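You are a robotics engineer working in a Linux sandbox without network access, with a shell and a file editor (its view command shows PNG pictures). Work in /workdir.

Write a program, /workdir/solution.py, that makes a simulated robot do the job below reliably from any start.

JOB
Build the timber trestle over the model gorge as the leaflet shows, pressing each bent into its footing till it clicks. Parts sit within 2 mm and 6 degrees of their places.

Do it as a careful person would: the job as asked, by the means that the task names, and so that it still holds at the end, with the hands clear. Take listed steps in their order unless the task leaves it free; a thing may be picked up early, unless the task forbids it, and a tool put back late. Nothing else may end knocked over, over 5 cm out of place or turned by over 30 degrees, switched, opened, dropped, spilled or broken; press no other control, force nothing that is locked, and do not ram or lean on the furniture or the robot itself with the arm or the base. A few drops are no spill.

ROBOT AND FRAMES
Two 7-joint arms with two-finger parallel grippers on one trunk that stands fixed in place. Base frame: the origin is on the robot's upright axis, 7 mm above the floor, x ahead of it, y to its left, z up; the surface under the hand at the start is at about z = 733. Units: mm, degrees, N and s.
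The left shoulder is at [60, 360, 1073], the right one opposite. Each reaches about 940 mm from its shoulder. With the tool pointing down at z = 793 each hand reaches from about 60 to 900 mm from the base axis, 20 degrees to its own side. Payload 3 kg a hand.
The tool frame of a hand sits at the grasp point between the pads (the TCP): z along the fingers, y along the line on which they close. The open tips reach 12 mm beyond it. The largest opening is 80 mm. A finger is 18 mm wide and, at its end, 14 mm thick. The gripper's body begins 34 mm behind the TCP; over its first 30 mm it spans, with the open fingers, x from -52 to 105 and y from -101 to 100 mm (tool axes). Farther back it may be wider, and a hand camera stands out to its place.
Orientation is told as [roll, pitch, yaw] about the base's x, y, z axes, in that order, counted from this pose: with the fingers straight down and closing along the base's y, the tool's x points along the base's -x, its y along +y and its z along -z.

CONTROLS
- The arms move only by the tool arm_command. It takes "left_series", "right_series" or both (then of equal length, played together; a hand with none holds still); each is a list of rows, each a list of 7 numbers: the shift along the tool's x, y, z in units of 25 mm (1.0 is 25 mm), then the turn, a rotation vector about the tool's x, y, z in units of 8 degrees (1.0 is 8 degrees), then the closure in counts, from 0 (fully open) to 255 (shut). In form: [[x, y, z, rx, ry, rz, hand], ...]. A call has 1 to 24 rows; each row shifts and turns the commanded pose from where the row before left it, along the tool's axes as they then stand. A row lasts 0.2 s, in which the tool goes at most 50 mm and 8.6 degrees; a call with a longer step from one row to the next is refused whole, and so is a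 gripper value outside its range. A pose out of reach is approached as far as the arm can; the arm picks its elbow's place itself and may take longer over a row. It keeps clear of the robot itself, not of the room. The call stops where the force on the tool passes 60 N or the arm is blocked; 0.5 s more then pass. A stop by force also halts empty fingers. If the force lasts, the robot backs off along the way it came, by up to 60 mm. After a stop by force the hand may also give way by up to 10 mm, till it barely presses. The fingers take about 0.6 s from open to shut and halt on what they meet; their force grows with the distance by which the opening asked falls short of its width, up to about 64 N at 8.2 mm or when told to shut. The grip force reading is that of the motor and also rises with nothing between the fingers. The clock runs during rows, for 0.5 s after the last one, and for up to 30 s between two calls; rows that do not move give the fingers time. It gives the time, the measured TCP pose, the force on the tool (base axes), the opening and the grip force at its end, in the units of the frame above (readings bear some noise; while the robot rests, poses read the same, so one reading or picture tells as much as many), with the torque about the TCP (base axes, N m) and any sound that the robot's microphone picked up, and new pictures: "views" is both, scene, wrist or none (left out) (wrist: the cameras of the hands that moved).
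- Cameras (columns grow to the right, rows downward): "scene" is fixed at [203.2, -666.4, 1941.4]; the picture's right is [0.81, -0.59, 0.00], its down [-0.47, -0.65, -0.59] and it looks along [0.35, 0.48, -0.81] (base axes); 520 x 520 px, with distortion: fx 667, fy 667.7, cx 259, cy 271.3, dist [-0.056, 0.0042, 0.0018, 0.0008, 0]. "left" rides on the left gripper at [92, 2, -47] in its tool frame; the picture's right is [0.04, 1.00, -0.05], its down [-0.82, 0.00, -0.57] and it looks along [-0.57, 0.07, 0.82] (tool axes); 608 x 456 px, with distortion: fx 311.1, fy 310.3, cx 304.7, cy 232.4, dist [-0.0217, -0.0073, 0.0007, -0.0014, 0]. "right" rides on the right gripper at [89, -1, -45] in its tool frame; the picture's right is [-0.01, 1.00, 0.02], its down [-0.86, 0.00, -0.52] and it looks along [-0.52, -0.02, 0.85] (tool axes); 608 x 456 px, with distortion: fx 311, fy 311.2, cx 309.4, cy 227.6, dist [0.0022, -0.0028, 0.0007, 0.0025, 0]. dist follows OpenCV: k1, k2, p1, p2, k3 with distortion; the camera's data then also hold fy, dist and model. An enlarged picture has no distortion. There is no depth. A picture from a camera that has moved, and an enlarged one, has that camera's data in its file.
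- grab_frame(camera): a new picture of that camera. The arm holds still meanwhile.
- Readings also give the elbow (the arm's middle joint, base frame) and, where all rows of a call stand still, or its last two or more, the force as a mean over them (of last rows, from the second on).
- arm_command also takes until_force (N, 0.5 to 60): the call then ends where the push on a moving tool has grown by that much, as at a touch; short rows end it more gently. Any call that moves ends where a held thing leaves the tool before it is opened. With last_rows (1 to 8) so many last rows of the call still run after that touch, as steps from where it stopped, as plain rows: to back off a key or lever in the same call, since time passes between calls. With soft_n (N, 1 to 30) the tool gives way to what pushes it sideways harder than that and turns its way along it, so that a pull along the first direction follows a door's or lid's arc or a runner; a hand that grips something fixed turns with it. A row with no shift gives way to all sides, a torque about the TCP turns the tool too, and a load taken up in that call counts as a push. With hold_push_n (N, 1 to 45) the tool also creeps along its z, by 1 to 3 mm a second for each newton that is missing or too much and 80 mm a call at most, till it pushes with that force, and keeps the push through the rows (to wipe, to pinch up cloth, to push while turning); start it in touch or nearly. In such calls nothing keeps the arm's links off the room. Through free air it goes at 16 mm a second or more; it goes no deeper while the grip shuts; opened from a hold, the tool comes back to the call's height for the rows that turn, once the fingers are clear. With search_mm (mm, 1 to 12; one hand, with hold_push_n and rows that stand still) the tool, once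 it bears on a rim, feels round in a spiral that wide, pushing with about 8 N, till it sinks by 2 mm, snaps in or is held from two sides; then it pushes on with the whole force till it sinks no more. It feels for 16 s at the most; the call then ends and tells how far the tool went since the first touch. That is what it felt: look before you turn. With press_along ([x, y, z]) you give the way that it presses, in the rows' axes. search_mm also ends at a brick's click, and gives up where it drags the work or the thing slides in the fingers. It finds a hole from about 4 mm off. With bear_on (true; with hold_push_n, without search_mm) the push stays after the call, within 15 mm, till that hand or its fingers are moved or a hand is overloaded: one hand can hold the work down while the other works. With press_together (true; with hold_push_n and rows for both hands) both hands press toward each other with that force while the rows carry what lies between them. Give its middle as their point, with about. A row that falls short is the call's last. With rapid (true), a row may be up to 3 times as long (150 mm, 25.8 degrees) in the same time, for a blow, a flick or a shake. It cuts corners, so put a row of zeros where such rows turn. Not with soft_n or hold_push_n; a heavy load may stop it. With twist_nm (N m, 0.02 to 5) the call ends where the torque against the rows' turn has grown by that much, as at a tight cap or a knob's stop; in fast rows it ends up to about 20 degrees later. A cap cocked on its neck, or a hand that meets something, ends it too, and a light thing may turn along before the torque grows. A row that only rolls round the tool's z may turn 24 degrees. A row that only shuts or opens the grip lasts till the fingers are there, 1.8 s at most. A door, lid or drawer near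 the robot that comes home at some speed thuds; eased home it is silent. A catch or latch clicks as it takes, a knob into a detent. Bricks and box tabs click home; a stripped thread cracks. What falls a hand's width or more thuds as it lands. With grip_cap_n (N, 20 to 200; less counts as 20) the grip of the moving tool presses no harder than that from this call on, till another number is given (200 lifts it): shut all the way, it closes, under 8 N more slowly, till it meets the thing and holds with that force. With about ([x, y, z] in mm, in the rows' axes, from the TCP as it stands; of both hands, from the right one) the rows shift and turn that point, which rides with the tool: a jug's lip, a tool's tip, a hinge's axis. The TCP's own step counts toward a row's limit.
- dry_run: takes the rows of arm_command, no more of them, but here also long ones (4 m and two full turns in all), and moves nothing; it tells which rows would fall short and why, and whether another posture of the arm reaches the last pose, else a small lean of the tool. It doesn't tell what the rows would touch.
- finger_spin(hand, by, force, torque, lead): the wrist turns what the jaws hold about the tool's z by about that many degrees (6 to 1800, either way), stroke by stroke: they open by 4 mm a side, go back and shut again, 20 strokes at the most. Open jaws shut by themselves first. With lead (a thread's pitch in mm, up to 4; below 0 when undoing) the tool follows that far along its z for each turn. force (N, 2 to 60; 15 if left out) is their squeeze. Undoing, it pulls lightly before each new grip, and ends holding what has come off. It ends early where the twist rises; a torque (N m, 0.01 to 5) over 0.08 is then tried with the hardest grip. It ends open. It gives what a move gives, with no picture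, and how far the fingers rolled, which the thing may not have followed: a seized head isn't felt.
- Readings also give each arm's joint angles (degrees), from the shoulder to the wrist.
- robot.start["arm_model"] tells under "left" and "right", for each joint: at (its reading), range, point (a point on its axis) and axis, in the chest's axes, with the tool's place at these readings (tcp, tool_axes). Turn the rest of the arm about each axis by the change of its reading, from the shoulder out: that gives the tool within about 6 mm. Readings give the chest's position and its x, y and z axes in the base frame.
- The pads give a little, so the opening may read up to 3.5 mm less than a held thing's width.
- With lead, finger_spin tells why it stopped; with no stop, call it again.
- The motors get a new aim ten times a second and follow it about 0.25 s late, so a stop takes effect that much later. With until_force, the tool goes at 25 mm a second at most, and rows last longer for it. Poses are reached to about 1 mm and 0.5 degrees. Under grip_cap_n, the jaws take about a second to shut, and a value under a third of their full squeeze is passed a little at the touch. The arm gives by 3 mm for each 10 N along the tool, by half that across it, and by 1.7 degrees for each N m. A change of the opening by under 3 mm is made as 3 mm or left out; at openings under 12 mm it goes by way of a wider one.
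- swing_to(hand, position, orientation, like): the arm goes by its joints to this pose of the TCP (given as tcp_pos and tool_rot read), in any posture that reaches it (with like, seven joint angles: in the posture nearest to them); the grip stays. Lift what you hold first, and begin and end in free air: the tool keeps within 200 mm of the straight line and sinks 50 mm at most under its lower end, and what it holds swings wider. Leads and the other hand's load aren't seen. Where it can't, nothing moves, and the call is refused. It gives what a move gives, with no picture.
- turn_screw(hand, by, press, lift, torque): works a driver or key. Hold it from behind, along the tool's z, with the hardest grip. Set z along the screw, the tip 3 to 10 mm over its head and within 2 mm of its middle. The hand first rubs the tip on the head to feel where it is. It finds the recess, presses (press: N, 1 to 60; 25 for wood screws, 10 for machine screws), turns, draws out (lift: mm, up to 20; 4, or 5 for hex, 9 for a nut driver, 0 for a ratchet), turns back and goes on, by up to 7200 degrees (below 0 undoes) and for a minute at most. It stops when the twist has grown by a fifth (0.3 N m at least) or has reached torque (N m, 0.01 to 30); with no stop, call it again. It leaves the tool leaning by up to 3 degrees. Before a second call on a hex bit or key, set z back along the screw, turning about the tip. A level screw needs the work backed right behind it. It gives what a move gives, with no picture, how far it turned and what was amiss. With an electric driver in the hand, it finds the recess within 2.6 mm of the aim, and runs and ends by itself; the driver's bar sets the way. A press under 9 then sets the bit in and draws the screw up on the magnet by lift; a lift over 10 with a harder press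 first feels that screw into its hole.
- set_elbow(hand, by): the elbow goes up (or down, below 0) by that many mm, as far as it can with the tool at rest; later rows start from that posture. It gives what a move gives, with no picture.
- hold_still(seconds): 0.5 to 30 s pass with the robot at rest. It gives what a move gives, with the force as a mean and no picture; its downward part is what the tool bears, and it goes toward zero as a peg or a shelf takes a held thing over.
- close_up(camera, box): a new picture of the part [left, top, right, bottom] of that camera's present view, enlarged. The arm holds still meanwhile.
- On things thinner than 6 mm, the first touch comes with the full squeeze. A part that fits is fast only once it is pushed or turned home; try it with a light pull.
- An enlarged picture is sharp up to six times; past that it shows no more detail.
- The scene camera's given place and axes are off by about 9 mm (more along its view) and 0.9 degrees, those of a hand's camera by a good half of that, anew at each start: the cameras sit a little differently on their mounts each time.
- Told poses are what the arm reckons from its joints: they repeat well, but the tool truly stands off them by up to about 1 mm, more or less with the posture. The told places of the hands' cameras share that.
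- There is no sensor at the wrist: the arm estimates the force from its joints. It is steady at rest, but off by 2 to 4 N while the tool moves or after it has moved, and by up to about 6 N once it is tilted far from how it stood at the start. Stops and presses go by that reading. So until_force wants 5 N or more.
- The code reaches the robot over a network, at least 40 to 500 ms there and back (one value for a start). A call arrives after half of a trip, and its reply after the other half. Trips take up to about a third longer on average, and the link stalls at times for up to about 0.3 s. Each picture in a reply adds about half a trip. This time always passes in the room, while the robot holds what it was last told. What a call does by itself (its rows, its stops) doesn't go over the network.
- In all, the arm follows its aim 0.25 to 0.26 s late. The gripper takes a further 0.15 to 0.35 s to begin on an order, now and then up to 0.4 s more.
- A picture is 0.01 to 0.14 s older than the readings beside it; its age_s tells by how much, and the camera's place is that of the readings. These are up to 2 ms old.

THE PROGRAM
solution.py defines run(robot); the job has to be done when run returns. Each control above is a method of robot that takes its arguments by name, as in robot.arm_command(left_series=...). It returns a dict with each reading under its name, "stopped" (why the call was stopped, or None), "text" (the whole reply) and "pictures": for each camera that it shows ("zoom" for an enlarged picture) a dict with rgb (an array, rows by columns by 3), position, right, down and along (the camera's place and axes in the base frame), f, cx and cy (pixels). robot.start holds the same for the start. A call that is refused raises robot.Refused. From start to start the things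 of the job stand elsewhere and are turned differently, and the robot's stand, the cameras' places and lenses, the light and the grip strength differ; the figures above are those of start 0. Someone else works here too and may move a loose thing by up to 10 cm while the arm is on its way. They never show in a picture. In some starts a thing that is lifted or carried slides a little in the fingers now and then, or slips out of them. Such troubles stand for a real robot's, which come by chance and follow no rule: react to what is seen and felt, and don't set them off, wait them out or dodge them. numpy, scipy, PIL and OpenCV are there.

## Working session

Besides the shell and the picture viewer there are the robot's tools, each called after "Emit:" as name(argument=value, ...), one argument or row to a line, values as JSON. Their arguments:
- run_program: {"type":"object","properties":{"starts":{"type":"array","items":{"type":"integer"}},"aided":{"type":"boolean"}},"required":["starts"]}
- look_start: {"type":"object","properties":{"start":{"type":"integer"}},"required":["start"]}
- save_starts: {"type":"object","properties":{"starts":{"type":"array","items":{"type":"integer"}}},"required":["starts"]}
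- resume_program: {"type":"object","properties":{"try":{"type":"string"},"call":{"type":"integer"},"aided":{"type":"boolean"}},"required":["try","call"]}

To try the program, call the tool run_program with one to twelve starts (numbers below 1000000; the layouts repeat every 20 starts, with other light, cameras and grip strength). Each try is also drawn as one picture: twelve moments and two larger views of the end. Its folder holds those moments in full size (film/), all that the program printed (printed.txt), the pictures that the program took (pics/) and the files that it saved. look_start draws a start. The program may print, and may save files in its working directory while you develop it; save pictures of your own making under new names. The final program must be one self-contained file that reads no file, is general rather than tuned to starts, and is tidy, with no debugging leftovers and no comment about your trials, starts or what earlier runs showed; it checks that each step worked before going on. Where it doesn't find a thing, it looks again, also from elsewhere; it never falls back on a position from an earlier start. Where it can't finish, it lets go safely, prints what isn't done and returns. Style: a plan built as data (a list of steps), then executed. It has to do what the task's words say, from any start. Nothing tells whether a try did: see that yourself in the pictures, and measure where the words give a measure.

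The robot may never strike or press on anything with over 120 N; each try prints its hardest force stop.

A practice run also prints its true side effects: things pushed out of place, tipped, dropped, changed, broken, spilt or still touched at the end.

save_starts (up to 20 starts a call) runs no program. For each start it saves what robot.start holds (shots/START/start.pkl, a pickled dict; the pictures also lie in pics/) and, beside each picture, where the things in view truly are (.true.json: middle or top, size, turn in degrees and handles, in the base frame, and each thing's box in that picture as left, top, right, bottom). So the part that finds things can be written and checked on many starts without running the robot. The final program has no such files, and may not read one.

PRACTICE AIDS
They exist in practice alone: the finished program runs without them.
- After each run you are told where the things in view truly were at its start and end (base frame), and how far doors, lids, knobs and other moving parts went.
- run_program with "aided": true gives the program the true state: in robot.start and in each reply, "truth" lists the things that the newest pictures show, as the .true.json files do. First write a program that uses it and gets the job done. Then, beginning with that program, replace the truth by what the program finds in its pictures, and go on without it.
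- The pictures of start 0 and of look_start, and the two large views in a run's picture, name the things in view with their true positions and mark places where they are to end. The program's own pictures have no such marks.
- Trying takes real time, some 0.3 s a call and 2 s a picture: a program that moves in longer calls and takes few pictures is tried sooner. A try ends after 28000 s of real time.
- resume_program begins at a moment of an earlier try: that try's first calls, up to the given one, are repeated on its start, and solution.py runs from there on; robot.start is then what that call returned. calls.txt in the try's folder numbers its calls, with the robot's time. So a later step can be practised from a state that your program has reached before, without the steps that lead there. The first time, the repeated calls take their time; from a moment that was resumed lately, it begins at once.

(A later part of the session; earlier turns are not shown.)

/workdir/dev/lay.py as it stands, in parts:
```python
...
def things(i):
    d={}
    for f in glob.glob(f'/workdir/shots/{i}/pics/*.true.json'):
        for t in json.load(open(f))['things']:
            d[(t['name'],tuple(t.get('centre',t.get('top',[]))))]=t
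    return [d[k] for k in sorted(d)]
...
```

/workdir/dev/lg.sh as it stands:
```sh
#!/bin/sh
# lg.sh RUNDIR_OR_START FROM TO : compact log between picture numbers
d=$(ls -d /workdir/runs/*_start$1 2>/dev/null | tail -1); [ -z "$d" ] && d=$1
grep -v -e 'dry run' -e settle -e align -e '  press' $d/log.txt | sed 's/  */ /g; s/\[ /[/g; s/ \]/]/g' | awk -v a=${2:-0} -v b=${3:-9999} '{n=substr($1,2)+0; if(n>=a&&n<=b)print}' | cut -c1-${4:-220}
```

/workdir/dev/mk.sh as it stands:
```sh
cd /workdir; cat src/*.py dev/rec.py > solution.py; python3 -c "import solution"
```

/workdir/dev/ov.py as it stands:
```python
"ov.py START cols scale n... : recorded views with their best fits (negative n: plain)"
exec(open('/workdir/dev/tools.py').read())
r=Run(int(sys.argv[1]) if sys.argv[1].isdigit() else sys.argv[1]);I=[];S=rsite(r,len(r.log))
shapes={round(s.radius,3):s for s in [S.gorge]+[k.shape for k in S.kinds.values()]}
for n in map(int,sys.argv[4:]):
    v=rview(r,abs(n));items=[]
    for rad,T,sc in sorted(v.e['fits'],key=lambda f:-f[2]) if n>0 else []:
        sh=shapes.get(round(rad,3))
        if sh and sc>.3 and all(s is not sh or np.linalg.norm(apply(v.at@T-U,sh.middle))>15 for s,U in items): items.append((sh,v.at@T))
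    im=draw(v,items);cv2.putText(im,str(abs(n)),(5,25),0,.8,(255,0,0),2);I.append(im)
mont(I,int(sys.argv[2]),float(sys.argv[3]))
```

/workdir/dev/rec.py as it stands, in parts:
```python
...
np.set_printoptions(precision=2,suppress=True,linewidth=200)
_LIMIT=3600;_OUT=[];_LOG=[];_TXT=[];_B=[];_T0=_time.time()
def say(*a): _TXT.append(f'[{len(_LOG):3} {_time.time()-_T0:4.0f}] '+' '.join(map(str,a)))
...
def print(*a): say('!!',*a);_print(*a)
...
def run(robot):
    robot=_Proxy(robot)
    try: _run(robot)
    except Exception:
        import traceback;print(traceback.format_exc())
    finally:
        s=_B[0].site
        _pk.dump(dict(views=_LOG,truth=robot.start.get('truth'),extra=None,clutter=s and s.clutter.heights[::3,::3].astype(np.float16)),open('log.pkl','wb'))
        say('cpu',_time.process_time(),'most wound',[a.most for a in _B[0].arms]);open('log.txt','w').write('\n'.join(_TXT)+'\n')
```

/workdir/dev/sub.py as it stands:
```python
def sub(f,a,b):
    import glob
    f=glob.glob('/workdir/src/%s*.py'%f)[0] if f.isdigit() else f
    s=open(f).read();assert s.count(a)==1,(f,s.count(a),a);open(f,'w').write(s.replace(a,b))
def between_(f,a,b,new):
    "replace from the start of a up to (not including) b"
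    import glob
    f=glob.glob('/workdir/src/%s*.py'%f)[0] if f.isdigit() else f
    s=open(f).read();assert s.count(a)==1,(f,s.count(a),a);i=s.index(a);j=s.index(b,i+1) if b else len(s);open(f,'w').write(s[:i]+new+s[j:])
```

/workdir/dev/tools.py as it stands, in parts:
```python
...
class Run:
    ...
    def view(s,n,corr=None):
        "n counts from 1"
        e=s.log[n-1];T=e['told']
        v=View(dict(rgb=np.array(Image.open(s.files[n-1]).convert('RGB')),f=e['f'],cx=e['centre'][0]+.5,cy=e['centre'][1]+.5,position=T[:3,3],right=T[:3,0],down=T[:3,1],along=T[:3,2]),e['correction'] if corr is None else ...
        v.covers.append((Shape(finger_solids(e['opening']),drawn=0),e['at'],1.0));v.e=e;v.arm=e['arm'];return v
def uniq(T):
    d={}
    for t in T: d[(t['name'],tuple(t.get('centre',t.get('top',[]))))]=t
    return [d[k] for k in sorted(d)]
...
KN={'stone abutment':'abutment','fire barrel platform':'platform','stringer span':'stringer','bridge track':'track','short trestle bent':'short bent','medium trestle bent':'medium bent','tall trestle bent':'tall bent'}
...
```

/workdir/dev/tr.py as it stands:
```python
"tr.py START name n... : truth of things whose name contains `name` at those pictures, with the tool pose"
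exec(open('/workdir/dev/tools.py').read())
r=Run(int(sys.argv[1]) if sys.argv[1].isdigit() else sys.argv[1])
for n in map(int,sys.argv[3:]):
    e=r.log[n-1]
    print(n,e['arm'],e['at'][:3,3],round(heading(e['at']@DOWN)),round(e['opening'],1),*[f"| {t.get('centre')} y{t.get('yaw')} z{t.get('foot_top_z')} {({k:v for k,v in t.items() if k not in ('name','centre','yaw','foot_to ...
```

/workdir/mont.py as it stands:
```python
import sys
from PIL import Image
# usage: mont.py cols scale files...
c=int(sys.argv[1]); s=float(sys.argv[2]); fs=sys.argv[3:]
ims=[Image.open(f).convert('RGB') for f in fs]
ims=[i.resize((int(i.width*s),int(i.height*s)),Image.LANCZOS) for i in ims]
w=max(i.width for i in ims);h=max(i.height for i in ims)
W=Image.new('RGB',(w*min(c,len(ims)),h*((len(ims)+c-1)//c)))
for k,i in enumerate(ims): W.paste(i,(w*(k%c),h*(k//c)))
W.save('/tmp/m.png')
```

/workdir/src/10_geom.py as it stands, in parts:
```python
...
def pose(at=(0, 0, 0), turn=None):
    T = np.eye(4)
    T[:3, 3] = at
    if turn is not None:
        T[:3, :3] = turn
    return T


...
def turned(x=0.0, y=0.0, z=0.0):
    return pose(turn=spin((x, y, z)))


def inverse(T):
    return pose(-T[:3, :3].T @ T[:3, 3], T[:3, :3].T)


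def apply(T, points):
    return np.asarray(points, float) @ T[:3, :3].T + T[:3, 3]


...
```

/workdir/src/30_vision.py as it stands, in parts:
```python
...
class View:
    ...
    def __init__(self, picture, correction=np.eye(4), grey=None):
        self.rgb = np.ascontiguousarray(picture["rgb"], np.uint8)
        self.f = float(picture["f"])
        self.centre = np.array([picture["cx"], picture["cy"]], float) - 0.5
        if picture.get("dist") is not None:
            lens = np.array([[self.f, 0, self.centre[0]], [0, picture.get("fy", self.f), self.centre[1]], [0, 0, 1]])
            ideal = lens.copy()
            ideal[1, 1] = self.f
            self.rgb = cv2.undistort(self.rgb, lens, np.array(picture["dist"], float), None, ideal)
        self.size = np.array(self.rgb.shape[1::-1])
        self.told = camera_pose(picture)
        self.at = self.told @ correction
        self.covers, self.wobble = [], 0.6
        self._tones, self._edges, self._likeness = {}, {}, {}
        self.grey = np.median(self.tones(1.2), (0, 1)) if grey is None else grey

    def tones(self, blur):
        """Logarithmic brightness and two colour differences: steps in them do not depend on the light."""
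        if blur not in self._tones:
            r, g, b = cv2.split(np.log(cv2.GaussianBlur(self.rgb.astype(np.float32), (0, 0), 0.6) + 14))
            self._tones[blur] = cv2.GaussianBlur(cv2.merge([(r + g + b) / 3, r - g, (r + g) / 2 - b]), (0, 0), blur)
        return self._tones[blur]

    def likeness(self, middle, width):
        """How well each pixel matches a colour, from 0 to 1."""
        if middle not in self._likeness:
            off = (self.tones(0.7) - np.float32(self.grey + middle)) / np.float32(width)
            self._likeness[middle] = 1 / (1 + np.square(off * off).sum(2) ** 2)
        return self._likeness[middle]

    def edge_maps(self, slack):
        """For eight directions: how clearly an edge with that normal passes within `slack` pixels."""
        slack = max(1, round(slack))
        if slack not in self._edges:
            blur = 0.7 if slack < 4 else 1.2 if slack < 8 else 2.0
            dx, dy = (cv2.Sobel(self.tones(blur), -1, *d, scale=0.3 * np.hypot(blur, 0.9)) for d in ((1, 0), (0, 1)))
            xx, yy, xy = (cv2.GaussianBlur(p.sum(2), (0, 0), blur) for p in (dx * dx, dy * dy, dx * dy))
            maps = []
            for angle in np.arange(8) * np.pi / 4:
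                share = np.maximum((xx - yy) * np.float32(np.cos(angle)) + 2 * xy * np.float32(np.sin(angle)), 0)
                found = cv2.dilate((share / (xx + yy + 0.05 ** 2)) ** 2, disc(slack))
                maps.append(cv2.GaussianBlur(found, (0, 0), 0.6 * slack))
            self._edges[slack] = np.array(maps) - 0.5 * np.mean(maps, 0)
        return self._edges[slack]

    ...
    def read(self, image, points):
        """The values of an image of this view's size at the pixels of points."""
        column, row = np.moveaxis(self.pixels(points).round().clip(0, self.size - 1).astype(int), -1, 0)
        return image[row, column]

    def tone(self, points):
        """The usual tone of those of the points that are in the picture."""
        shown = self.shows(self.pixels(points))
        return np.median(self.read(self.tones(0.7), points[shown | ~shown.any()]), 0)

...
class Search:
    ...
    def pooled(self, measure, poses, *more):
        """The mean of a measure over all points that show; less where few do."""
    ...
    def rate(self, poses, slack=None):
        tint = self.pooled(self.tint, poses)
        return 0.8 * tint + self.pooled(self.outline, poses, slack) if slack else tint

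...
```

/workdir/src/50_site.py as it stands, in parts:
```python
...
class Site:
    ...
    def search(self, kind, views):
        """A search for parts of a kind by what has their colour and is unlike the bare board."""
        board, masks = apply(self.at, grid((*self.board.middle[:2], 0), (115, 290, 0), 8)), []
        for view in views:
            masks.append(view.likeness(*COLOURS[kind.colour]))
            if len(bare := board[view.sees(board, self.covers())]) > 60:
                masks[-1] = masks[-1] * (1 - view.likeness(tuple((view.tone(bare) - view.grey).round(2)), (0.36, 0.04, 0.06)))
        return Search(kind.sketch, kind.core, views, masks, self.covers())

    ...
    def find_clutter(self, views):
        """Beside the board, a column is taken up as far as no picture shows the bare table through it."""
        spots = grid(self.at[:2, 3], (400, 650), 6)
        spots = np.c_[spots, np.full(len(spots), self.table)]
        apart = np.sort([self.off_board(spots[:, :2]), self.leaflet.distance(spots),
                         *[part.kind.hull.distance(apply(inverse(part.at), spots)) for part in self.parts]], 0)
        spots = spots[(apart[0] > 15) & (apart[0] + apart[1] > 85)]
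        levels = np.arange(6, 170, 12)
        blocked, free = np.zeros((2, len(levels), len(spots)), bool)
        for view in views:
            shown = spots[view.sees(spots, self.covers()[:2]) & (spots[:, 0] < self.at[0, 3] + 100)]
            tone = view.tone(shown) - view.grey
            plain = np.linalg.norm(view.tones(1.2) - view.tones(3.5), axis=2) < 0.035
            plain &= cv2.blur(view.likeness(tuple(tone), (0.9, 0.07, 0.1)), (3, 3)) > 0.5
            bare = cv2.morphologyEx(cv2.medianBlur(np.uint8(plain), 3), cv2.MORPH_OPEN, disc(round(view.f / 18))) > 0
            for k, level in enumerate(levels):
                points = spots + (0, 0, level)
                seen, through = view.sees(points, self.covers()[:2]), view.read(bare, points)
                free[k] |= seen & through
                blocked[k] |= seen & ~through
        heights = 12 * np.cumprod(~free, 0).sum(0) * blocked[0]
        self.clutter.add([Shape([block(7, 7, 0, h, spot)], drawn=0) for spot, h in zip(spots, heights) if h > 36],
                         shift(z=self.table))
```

```bash
cd /workdir; grep -e '  press' -e 'STEP press' runs/020_start10/log.txt | sed 's/  */ /g' | head -24 | cut -c1-70; sh dev/lg.sh 10 207 225 200 | head -24; python3 dev/tr.py 10 platform 208 209 211 213
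```

```text
[ 42 479] STEP press the tall bent in the middle
[ 42 485] press [0.22 0.21 1.33] [ 0.2 -0.1 -0.4]
[ 42 487] press [-0.68 -0.39 1.03] [ 1. -0.1 5.2]
[ 42 488] press [-0.48 -0.39 0.93] [ 0.5 -0.2 9.4]
[ 42 489] press [-0.48 0.41 0.63] [ 0.3 -0.1 15.1]
[ 42 491] press [-0.78 0.51 0.53] [ 0.2 -0.1 19.2]
[ 42 492] press [-1.38 -0.39 0.43] [ 0. -0.2 25.1]
[ 42 494] press [-1.18 -0.39 0.33] [-0.4 -0.2 29.5]
[ 42 495] press [-1.78 -0.49 0.23] [-0.5 -0.6 33.8]
[ 42 497] press [-1.78 -0.49 -0.47] [ 0.5 -0.2 38.1]
[ 61 699] STEP press the medium bent on the right
[ 61 706] press [ 0.72 0.32 -1.37] [-1.3 0. -0.6]
[ 61 708] press [-0.08 0.42 -1.57] [ 0.4 -0.5 5.2]
[ 61 709] press [-0.38 0.22 -1.67] [ 0.5 -0.6 9.8]
[ 61 711] press [-0.38 -0.28 -2.87] [ 2.5 -0.4 15.2]
[ 75 878] STEP press the medium bent on the left
[ 75 892] press [ 0.25 0.73 -1.57] [-0.3 -1.2 0.7]
[ 75 893] press [-0.45 -0.47 -1.77] [ 0.2 -0.6 4.2]
[ 75 895] press [-0.35 -0.27 -1.87] [-0.4 -0.7 10.1]
[ 75 897] press [-0.75 -0.57 -1.97] [ 0.3 -0.5 16.2]
[ 75 899] press [-1.15 -0.77 -2.07] [ 0.8 -0.1 19.9]
[ 75 901] press [-1.25 -0.47 -2.17] [ 0.1 -1. 25.8]
[ 75 903] press [-1.15 -0.17 -3.17] [ 1.5 0.8 28.2]
[102 1109] STEP press the short bent on the right
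[207 1696] CHECK [0.01 -0.02 0.03 -0.05 0.02 -0.01] [0.63 0.55 0.7] [0.97 1.1]
[207 1696] STEP fit the platform on the left
[210 1711] found platf[552, -286, 745]L0:0.88
[210 1713] GRASP platform right 4 from [552. -286. 745.] 0 [-0. -0. 20.] [0. 0. -2.] 12 12 to [718. -60. 832.] 0
[211 1717] pregrasp 50 [0.07 0.51 -0.06 0.14 0.16 0.3] 0.93
[211 1721] closed [0.04 0.28 -0.38] 11.1 12.2 [-0.8 0.8 2.7]
[211 1727] watcher [-410.9 212.71 344.89] [-23.06 -29.45 -18.05]
[213 1732] slid 1 0.67
[213 1732] slid 3 0.91
[213 1732] in hand [0.01 -2.54 0.3] [0.94 1.03 -32.79] [0.92 0.9] [70, 70] off [-0.49 -0.56 12.35] [-0.95 1.28 32.85]
[213 1732] !! Setback (fit the platform on the left): it has slid too far in the fingers.
[215 1752] board [0.59 0.4 -0. -0. -0. -0.15] 0.91
[218 1764] found platf[556, 0, 745]L0:0.87
[218 1766] GRASP platform right 4 from [556. 0. 745.] 0 [-0. 0. -2.] [0. 0. -2.] 12 12 to [718. -60. 832.] 0
[219 1771] pregrasp 50 [-0.02 0.41 -0.03 0.05 -0.03 0.02] 0.92
[219 1776] closed [-0.45 -0.96 -0.09] 11.0 12.2 [-0.9 0.4 3.]
[219 1782] watcher [-410.68 211.86 345.3] [-23.06 -29.45 -18.05]
[221 1788] in hand [0.47 -0.52 0.42] [0.41 1.13 0.43] [0.88 0.98] [64, 53] off [-0.36 -1.16 12.88] [-0.54 1.09 -0.19]
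[223 1793] in hand [0.07 -0.23 -0.1] [-0.04 -0.12 -0.42] [0.87 0.96] [66, 55] off [0.11 -0.36 6.03] [-0.24 -0.12 0.75]
[223 1799] touch [0.21 -0.02 -0.15] [0.12 -0.14 -0.15] [-0.8 1.2 2.7] 0
[225 1802] in hand [0.15 0.06 -0.06] [-0.25 0.05 -0.06] [0.79 0.98] [53, 45] off [0.21 -0.07 0.18] [0.31 -0.14 -0.02]
[225 1808] STEP check the platform on the left
208 right [ 509.99 -265.99  986.6 ] -36 80.0 | [552.0, -285.0, 745.0] y-160.0 z[736.0, 755.0] {'tilt': 0} | [579.0, -225.0, 745.0] y-37.0 z[736.0, 755.0] {'tilt': 0}
209 right [ 542.93 -349.18  990.39] 59 80.0 | [552.0, -285.0, 745.0] y-160.0 z[736.0, 755.0] {'tilt': 0} | [579.0, -225.0, 745.0] y-37.0 z[736.0, 755.0] {'tilt': 0}
211 right [ 547.91 -287.2   805.31] 20 80.0 | [552.0, -285.0, 745.0] y-160.0 z[736.0, 755.0] {'tilt': 0} | [579.0, -225.0, 745.0] y-37.0 z[736.0, 755.0] {'tilt': 0}
213 right [714.79 -59.4  864.64] -2 11.1 | [579.0, -225.0, 745.0] y-37.0 z[736.0, 755.0] {'tilt': 0} | [718.0, -59.0, 854.0] y-149.0 z[845.0, 864.0] {'tilt': 1}
```

```bash
cd /workdir; cat > /tmp/t.py <<'EOF'
exec(open('/workdir/dev/tools.py').read())
import collections
D=collections.defaultdict(list)
def add(T):
    g=[t for t in T if t['name']=='model gorge']
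    if not g: return
    G=pose((*g[0]['centre'][:2],0))@turned(z=g[0]['yaw']+90)
    for t in uniq(T):
        if t['name'] not in KN and 'centre' in t and t['name'] not in('model gorge','trestle board','trestle leaflet'): D[t['name']].append(apply(inverse(G),t['centre'])[:2].round().astype(int).tolist())
for i in range(40): add(things(i))
for i in range(40,60): r=Run(i);add(r.extra+r.truth)
for k,v in D.items(): print(k,len(v),[p for p in v if p[0]<-100])
EOF
python3 /tmp/t.py; python3 dev/mont.py 4 0.7 $(for i in 20 21 23 26 29 32 35 38; do ls shots/$i/pics/*scene.png; done) 2>&1 | tail -1
```

```text
contact cleaner can 16 [[-216, 401]]
rail cleaner bottle 17 [[-127, -433], [-229, -446], [-127, -433], [-127, -432]]
instant glue bottle 11 [[-218, 442]]
python3.13: can't open file '/workdir/dev/mont.py': [Errno 2] No such file or directory
```

View /tmp/m.png

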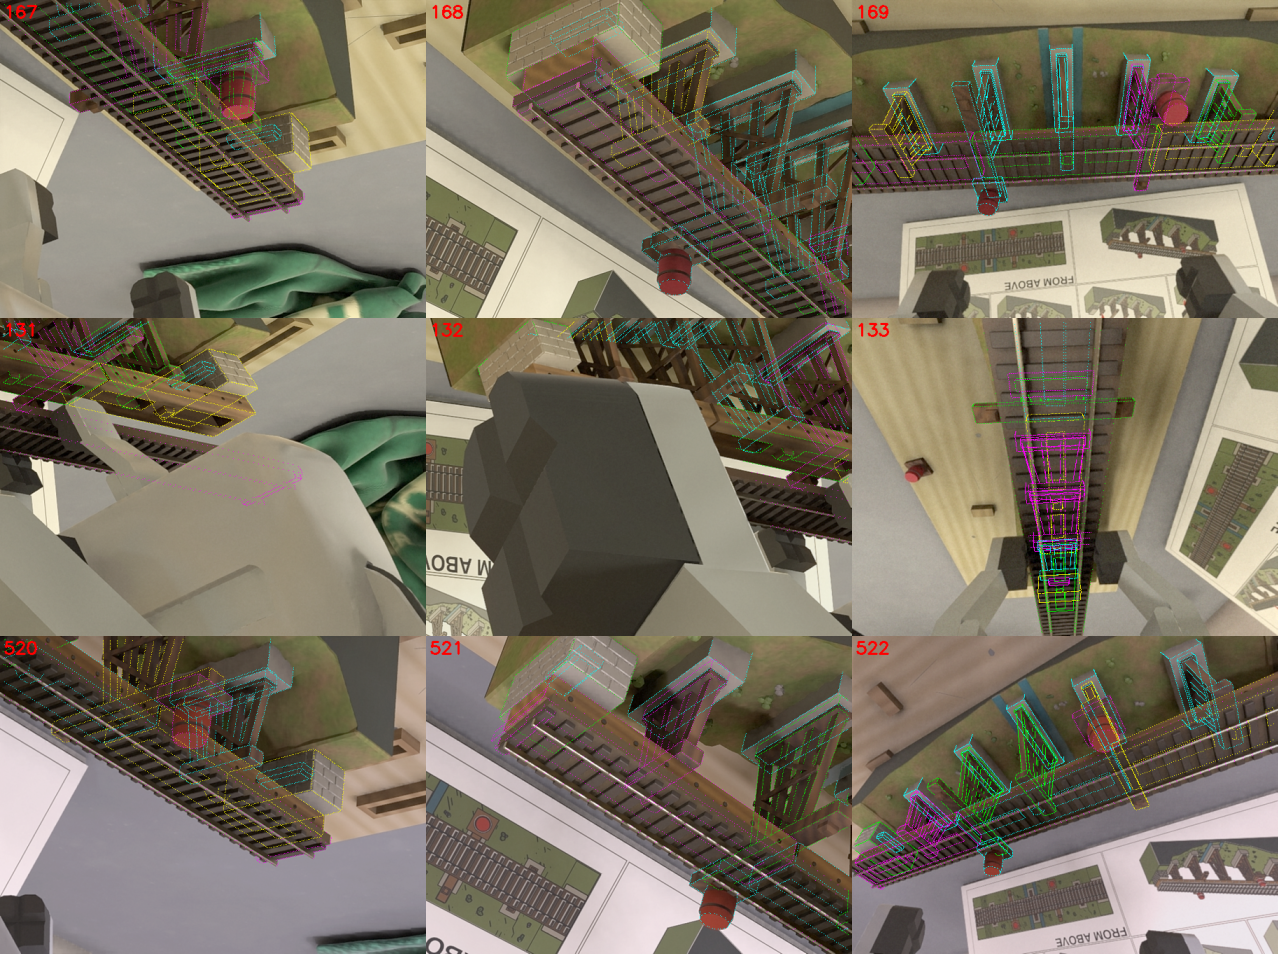

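```bash
cd /workdir; cat > /tmp/e.py <<'EOF'
exec(open('/workdir/dev/sub.py').read())
sub('30','self._tones, self._edges, self._likeness = {}, {}, {}','self._tones, self._edges = {}, {}')
between_('30','        if middle not in self._likeness:','    def edge_maps','''        off = (self.tones(0.7) - np.float32(self.grey + middle)) / np.float32(width)
        return 1 / (1 + (np.square(off * off) @ np.ones(3, np.float32)) ** 2)

''')
sub('30','"""For eight directions: how clearly an edge','"""For eight directions: how clearly, in percent, an edge')
sub('30','self._edges[slack] = np.array(maps) - 0.5 * np.mean(maps, 0)','self._edges[slack] = np.int8(np.rint(100 * np.array(maps) - 50 * np.mean(maps, 0)))')
sub('30','return 0.8 * tint + self.pooled(self.outline, poses, slack) if slack else tint','return 0.8 * tint + self.pooled(self.outline, poses, slack) / 100 if slack else tint')
sub('50','view.likeness(tuple((view.tone(bare) - view.grey).round(2)), (0.36, 0.04, 0.06))','view.likeness(view.tone(bare) - view.grey, (0.36, 0.04, 0.06))')
sub('50','masks[-1] = masks[-1] * (1 - view.likeness(view.tone(bare) - view.grey, (0.36, 0.04, 0.06)))','masks[-1] *= 1 - view.likeness(view.tone(bare) - view.grey, (0.36, 0.04, 0.06))')
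sub('50','view.likeness(tuple(tone), (0.9','view.likeness(tone, (0.9')
sub('dev/rec.py','_LIMIT=3600','_LIMIT=5400')
sub('dev/rec.py',"'most wound',","'MB',__import__('resource').getrusage(0).ru_maxrss//1024,'most wound',")
EOF
python3 /tmp/e.py; python3 dev/t34.py 2>&1 | head -3; sh dev/lg.sh runs/019_start18 55 105 250 | head -24; python3 dev/tr.py runs/019_start18 short 57 62 67 86 101; python3 dev/ov.py runs/019_start18 3 0.75 -57 -58 -59 -86 -87 -88; cat dev/b2.py
```

```text
import 96 96 0
load 175 175 1
find 293 293 37
[57 626] found short[647, 166, 766]L1:0.50 short[628, 200, 766]L2:0.58
[57 660] !! Setback (fit the short bent on the right): no hand can take it.
[59 669] board [-0.48 -0.01 0. 0. -0. 0.11] 0.91
[62 715] found short[647, 166, 765]L1:0.50 short[628, 200, 766]L2:0.58
[62 750] !! Setback (fit the short bent on the right): no hand can take it.
[64 759] board [-0.73 0.22 0. -0. -0. 0.11] 0.91
[67 807] found short[647, 166, 765]L1:0.52 short[652, 131, 767]L74:0.73
[67 829] GRASP short bent right 27 from [652. 131. 767.] 74 [21. -30. -5.] [2. -43. 182.] 7 12 to [741. -169. 789.] 0
[67 831] ** MOVE right None [560.4 -31.8 1069.6] [636.72 123.83 833.31] [20.77 -30.27 -4.81] [3.8 2.8 1.2] 79.7 []
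[68 832] pregrasp 50 [0.75 0.16 0.05 0.01 0.06 -2.46] 0.2
[68 832] !! Setback (fit the short bent on the right): it is no longer where it was.
[70 842] board [-0.97 -0.11 0. -0. -0. 0.09] 0.93
[73 880] found short[647, 165, 766]L0:0.73 short[629, 200, 766]L1:0.59
[76 925] found short[647, 166, 766]L1:0.49 short[628, 200, 765]L2:0.58
[76 955] !! Setback (fit the short bent on the right): no hand can take it.
[78 967] board [-0.99 -0.12 0. -0. 0. 0.07] 0.94
[81 1009] found short[655, 130, 769]L61:0.70 short[647, 166, 766]L1:0.50
[81 1023] ** MOVE right None [560.4 -31.9 1073.4] [330. -500. 1070.] [0. 0. 0.] [2.9 2.6 0.8] 79.7 ['right hand out of reach, approached as far as the arm can: row 1 (row 1: the arm would meet the other arm; short by 36.0 mm and 0.0 degrees)']
[81 1036] !! Setback (fit the short bent on the right): no hand can take it.
[83 1049] board [-0.95 -0.04 0. -0. 0. 0.07] 0.95
[86 1094] found short[654, 130, 769]L59:0.75 short[647, 166, 766]L1:0.51
[86 1120] !! Setback (fit the short bent on the right): no hand can take it.
[88 1131] board [-1. -0.06 0. -0. 0. 0.06] 0.94
[91 1166] found short[654, 130, 770]L59:0.75 short[652, 140, 769]L74:0.62
57 left [ 725.66  -16.96 1069.55] 2 0.0 | [629.0, 199.0, 767.0] y96.0 z[748.0, 786.0] {'tilt': 0} | [647.0, 165.0, 767.0] y109.0 z[748.0, 786.0] {'tilt': 0}
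62 left [ 726.18  -16.99 1069.5 ] 2 0.0 | [629.0, 199.0, 767.0] y96.0 z[748.0, 786.0] {'tilt': 0} | [647.0, 165.0, 767.0] y109.0 z[748.0, 786.0] {'tilt': 0}
67 left [ 725.88  -16.99 1069.5 ] 2 0.0 | [629.0, 199.0, 767.0] y96.0 z[748.0, 786.0] {'tilt': 0} | [647.0, 165.0, 767.0] y109.0 z[748.0, 786.0] {'tilt': 0}
86 left [ 725.98  -16.99 1069.5 ] 2 0.0 | [629.0, 199.0, 767.0] y96.0 z[748.0, 786.0] {'tilt': 0} | [647.0, 165.0, 767.0] y109.0 z[748.0, 786.0] {'tilt': 0}
101 left [ 725.98  -17.   1069.5 ] 2 0.0 | [629.0, 199.0, 767.0] y96.0 z[748.0, 786.0] {'tilt': 0} | [647.0, 165.0, 767.0] y109.0 z[748.0, 786.0] {'tilt': 0}
"offline benchmark of the recorded close inspections: b2 [kindname] rundirs"
import os;os.environ['OMP_NUM_THREADS']=os.environ['OPENBLAS_NUM_THREADS']='1'
exec(open('/workdir/dev/tools.py').read());exec(open('/workdir/dev/data.py').read())
import time,multiprocessing;cv2.setNumThreads(1)
def job(d):
    r=Run(d);o=[];last=0
    for l in open(d+'/log.txt'):
        if '   found' not in l: continue
        n=int(l[1:4])
        if n<=18 or abs(r.log[n-1]['f']-r.log[n-2]['f'])<1 and abs(r.log[n-4]['f']-r.log[n-5]['f'])<1 and n>21: continue
        V=[rview(r,k) for k in (n-2,n-1,n)];S=rsite(r,n);r.extra=[t for k in (n-2,n-1,n) for t in r.log[k-1]['truth']];TP=trueparts(r)
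        P=[p for p in S.parts if not p.built]
        if not P: continue
        p=min(P,key=lambda p:sum(np.linalg.norm(np.cross(unit(p.middle-v.at[:3,3]),(v.at@turned(x=6))[:3,2])) for v in V[:2]))
        if sys.argv[1] not in p.kind.name: continue
        half=p.kind.shape.radius+(FAR if V[0].f<400 and p.kind.name!='track' else NEAR);t0=time.time()
        F=S.find_parts(V,p.middle,(half,half),p.kind);D=lambda q,t:np.linalg.norm(q.middle-t['centre'])
        e=lambda q:min([D(q,t) for m,T,t in TP if m==q.kind.name and abs(lean(q.at)-t['tilt'])<15]+[999])
        miss=[(m,t['centre']) for m,T,t in TP if m==p.kind.name and np.abs(p.middle-t['centre']).max()<half-p.kind.shape.radius and min([D(q,t) for q in S.parts if q.kind is p.kind]+[999])>3.5]
        o.append(f'{n}{p.kind.name[:2]}({time.time()-t0:.0f}s)'+''.join(f' {q.fit.score:.2f}/{q.tint:.2f}' for q in F if q.kind is p.kind and e(q)<=3.5 and (q.fit.score<.65 or q.tint<.7))+''.join(f' FALSE {q.kind.name}{q.middle.round()}L{lean(q.at):.0f} e{e(q):.0f} {q.fit.score:.2f}/{q.tint:.2f}' for q in F if e(q)>3.5)+(f' MISSED{miss}' if miss else ''))
        if len(o)>22: break
    return d[-11:]+' '+'; '.join(o)
if __name__=='__main__':
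    with multiprocessing.Pool(2) as P:
        for l in P.imap(job,sys.argv[2:]): print(l,flush=True)
```

View /tmp/m.png

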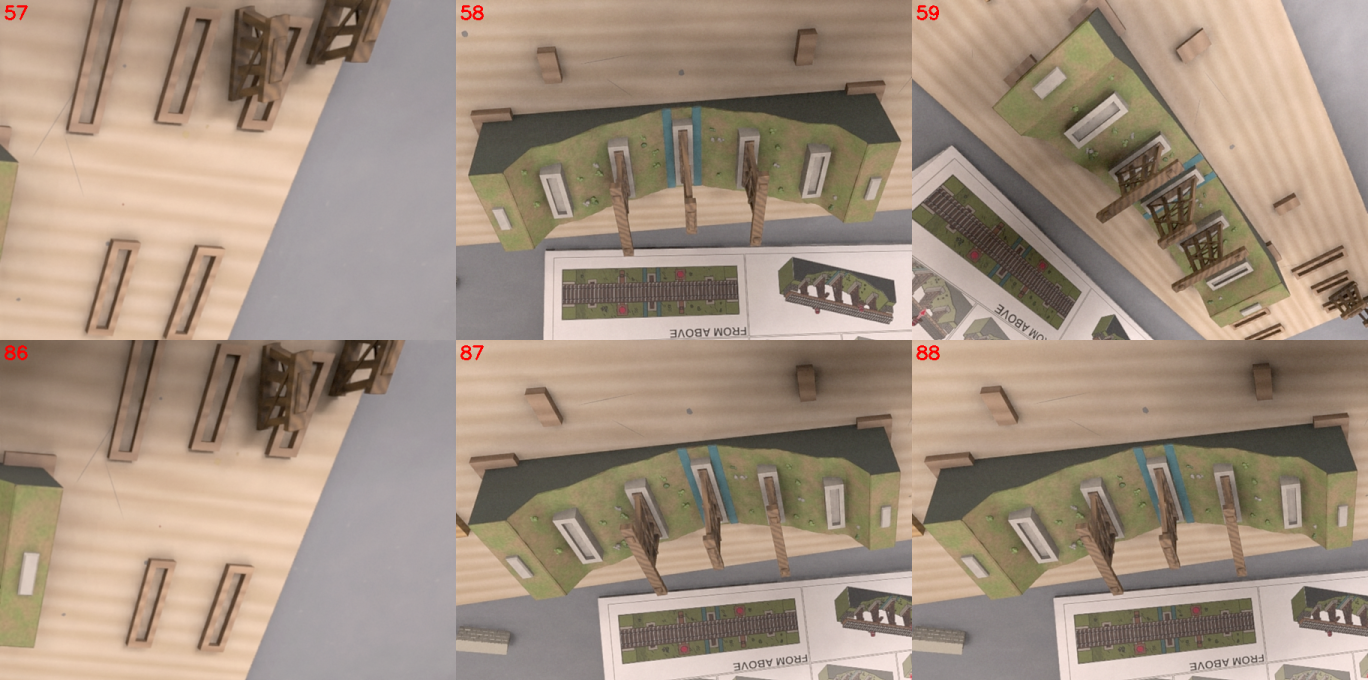

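```bash
cd /workdir; sh dev/mk.sh; python3 -c "import solution"; rm -rf dev/src_022; cp -r src dev/src_022; du -sh runs; df -h . | tail -1
```

```text
2.8G	runs
/dev/vda        252G  4.4G   77G   6% /
```

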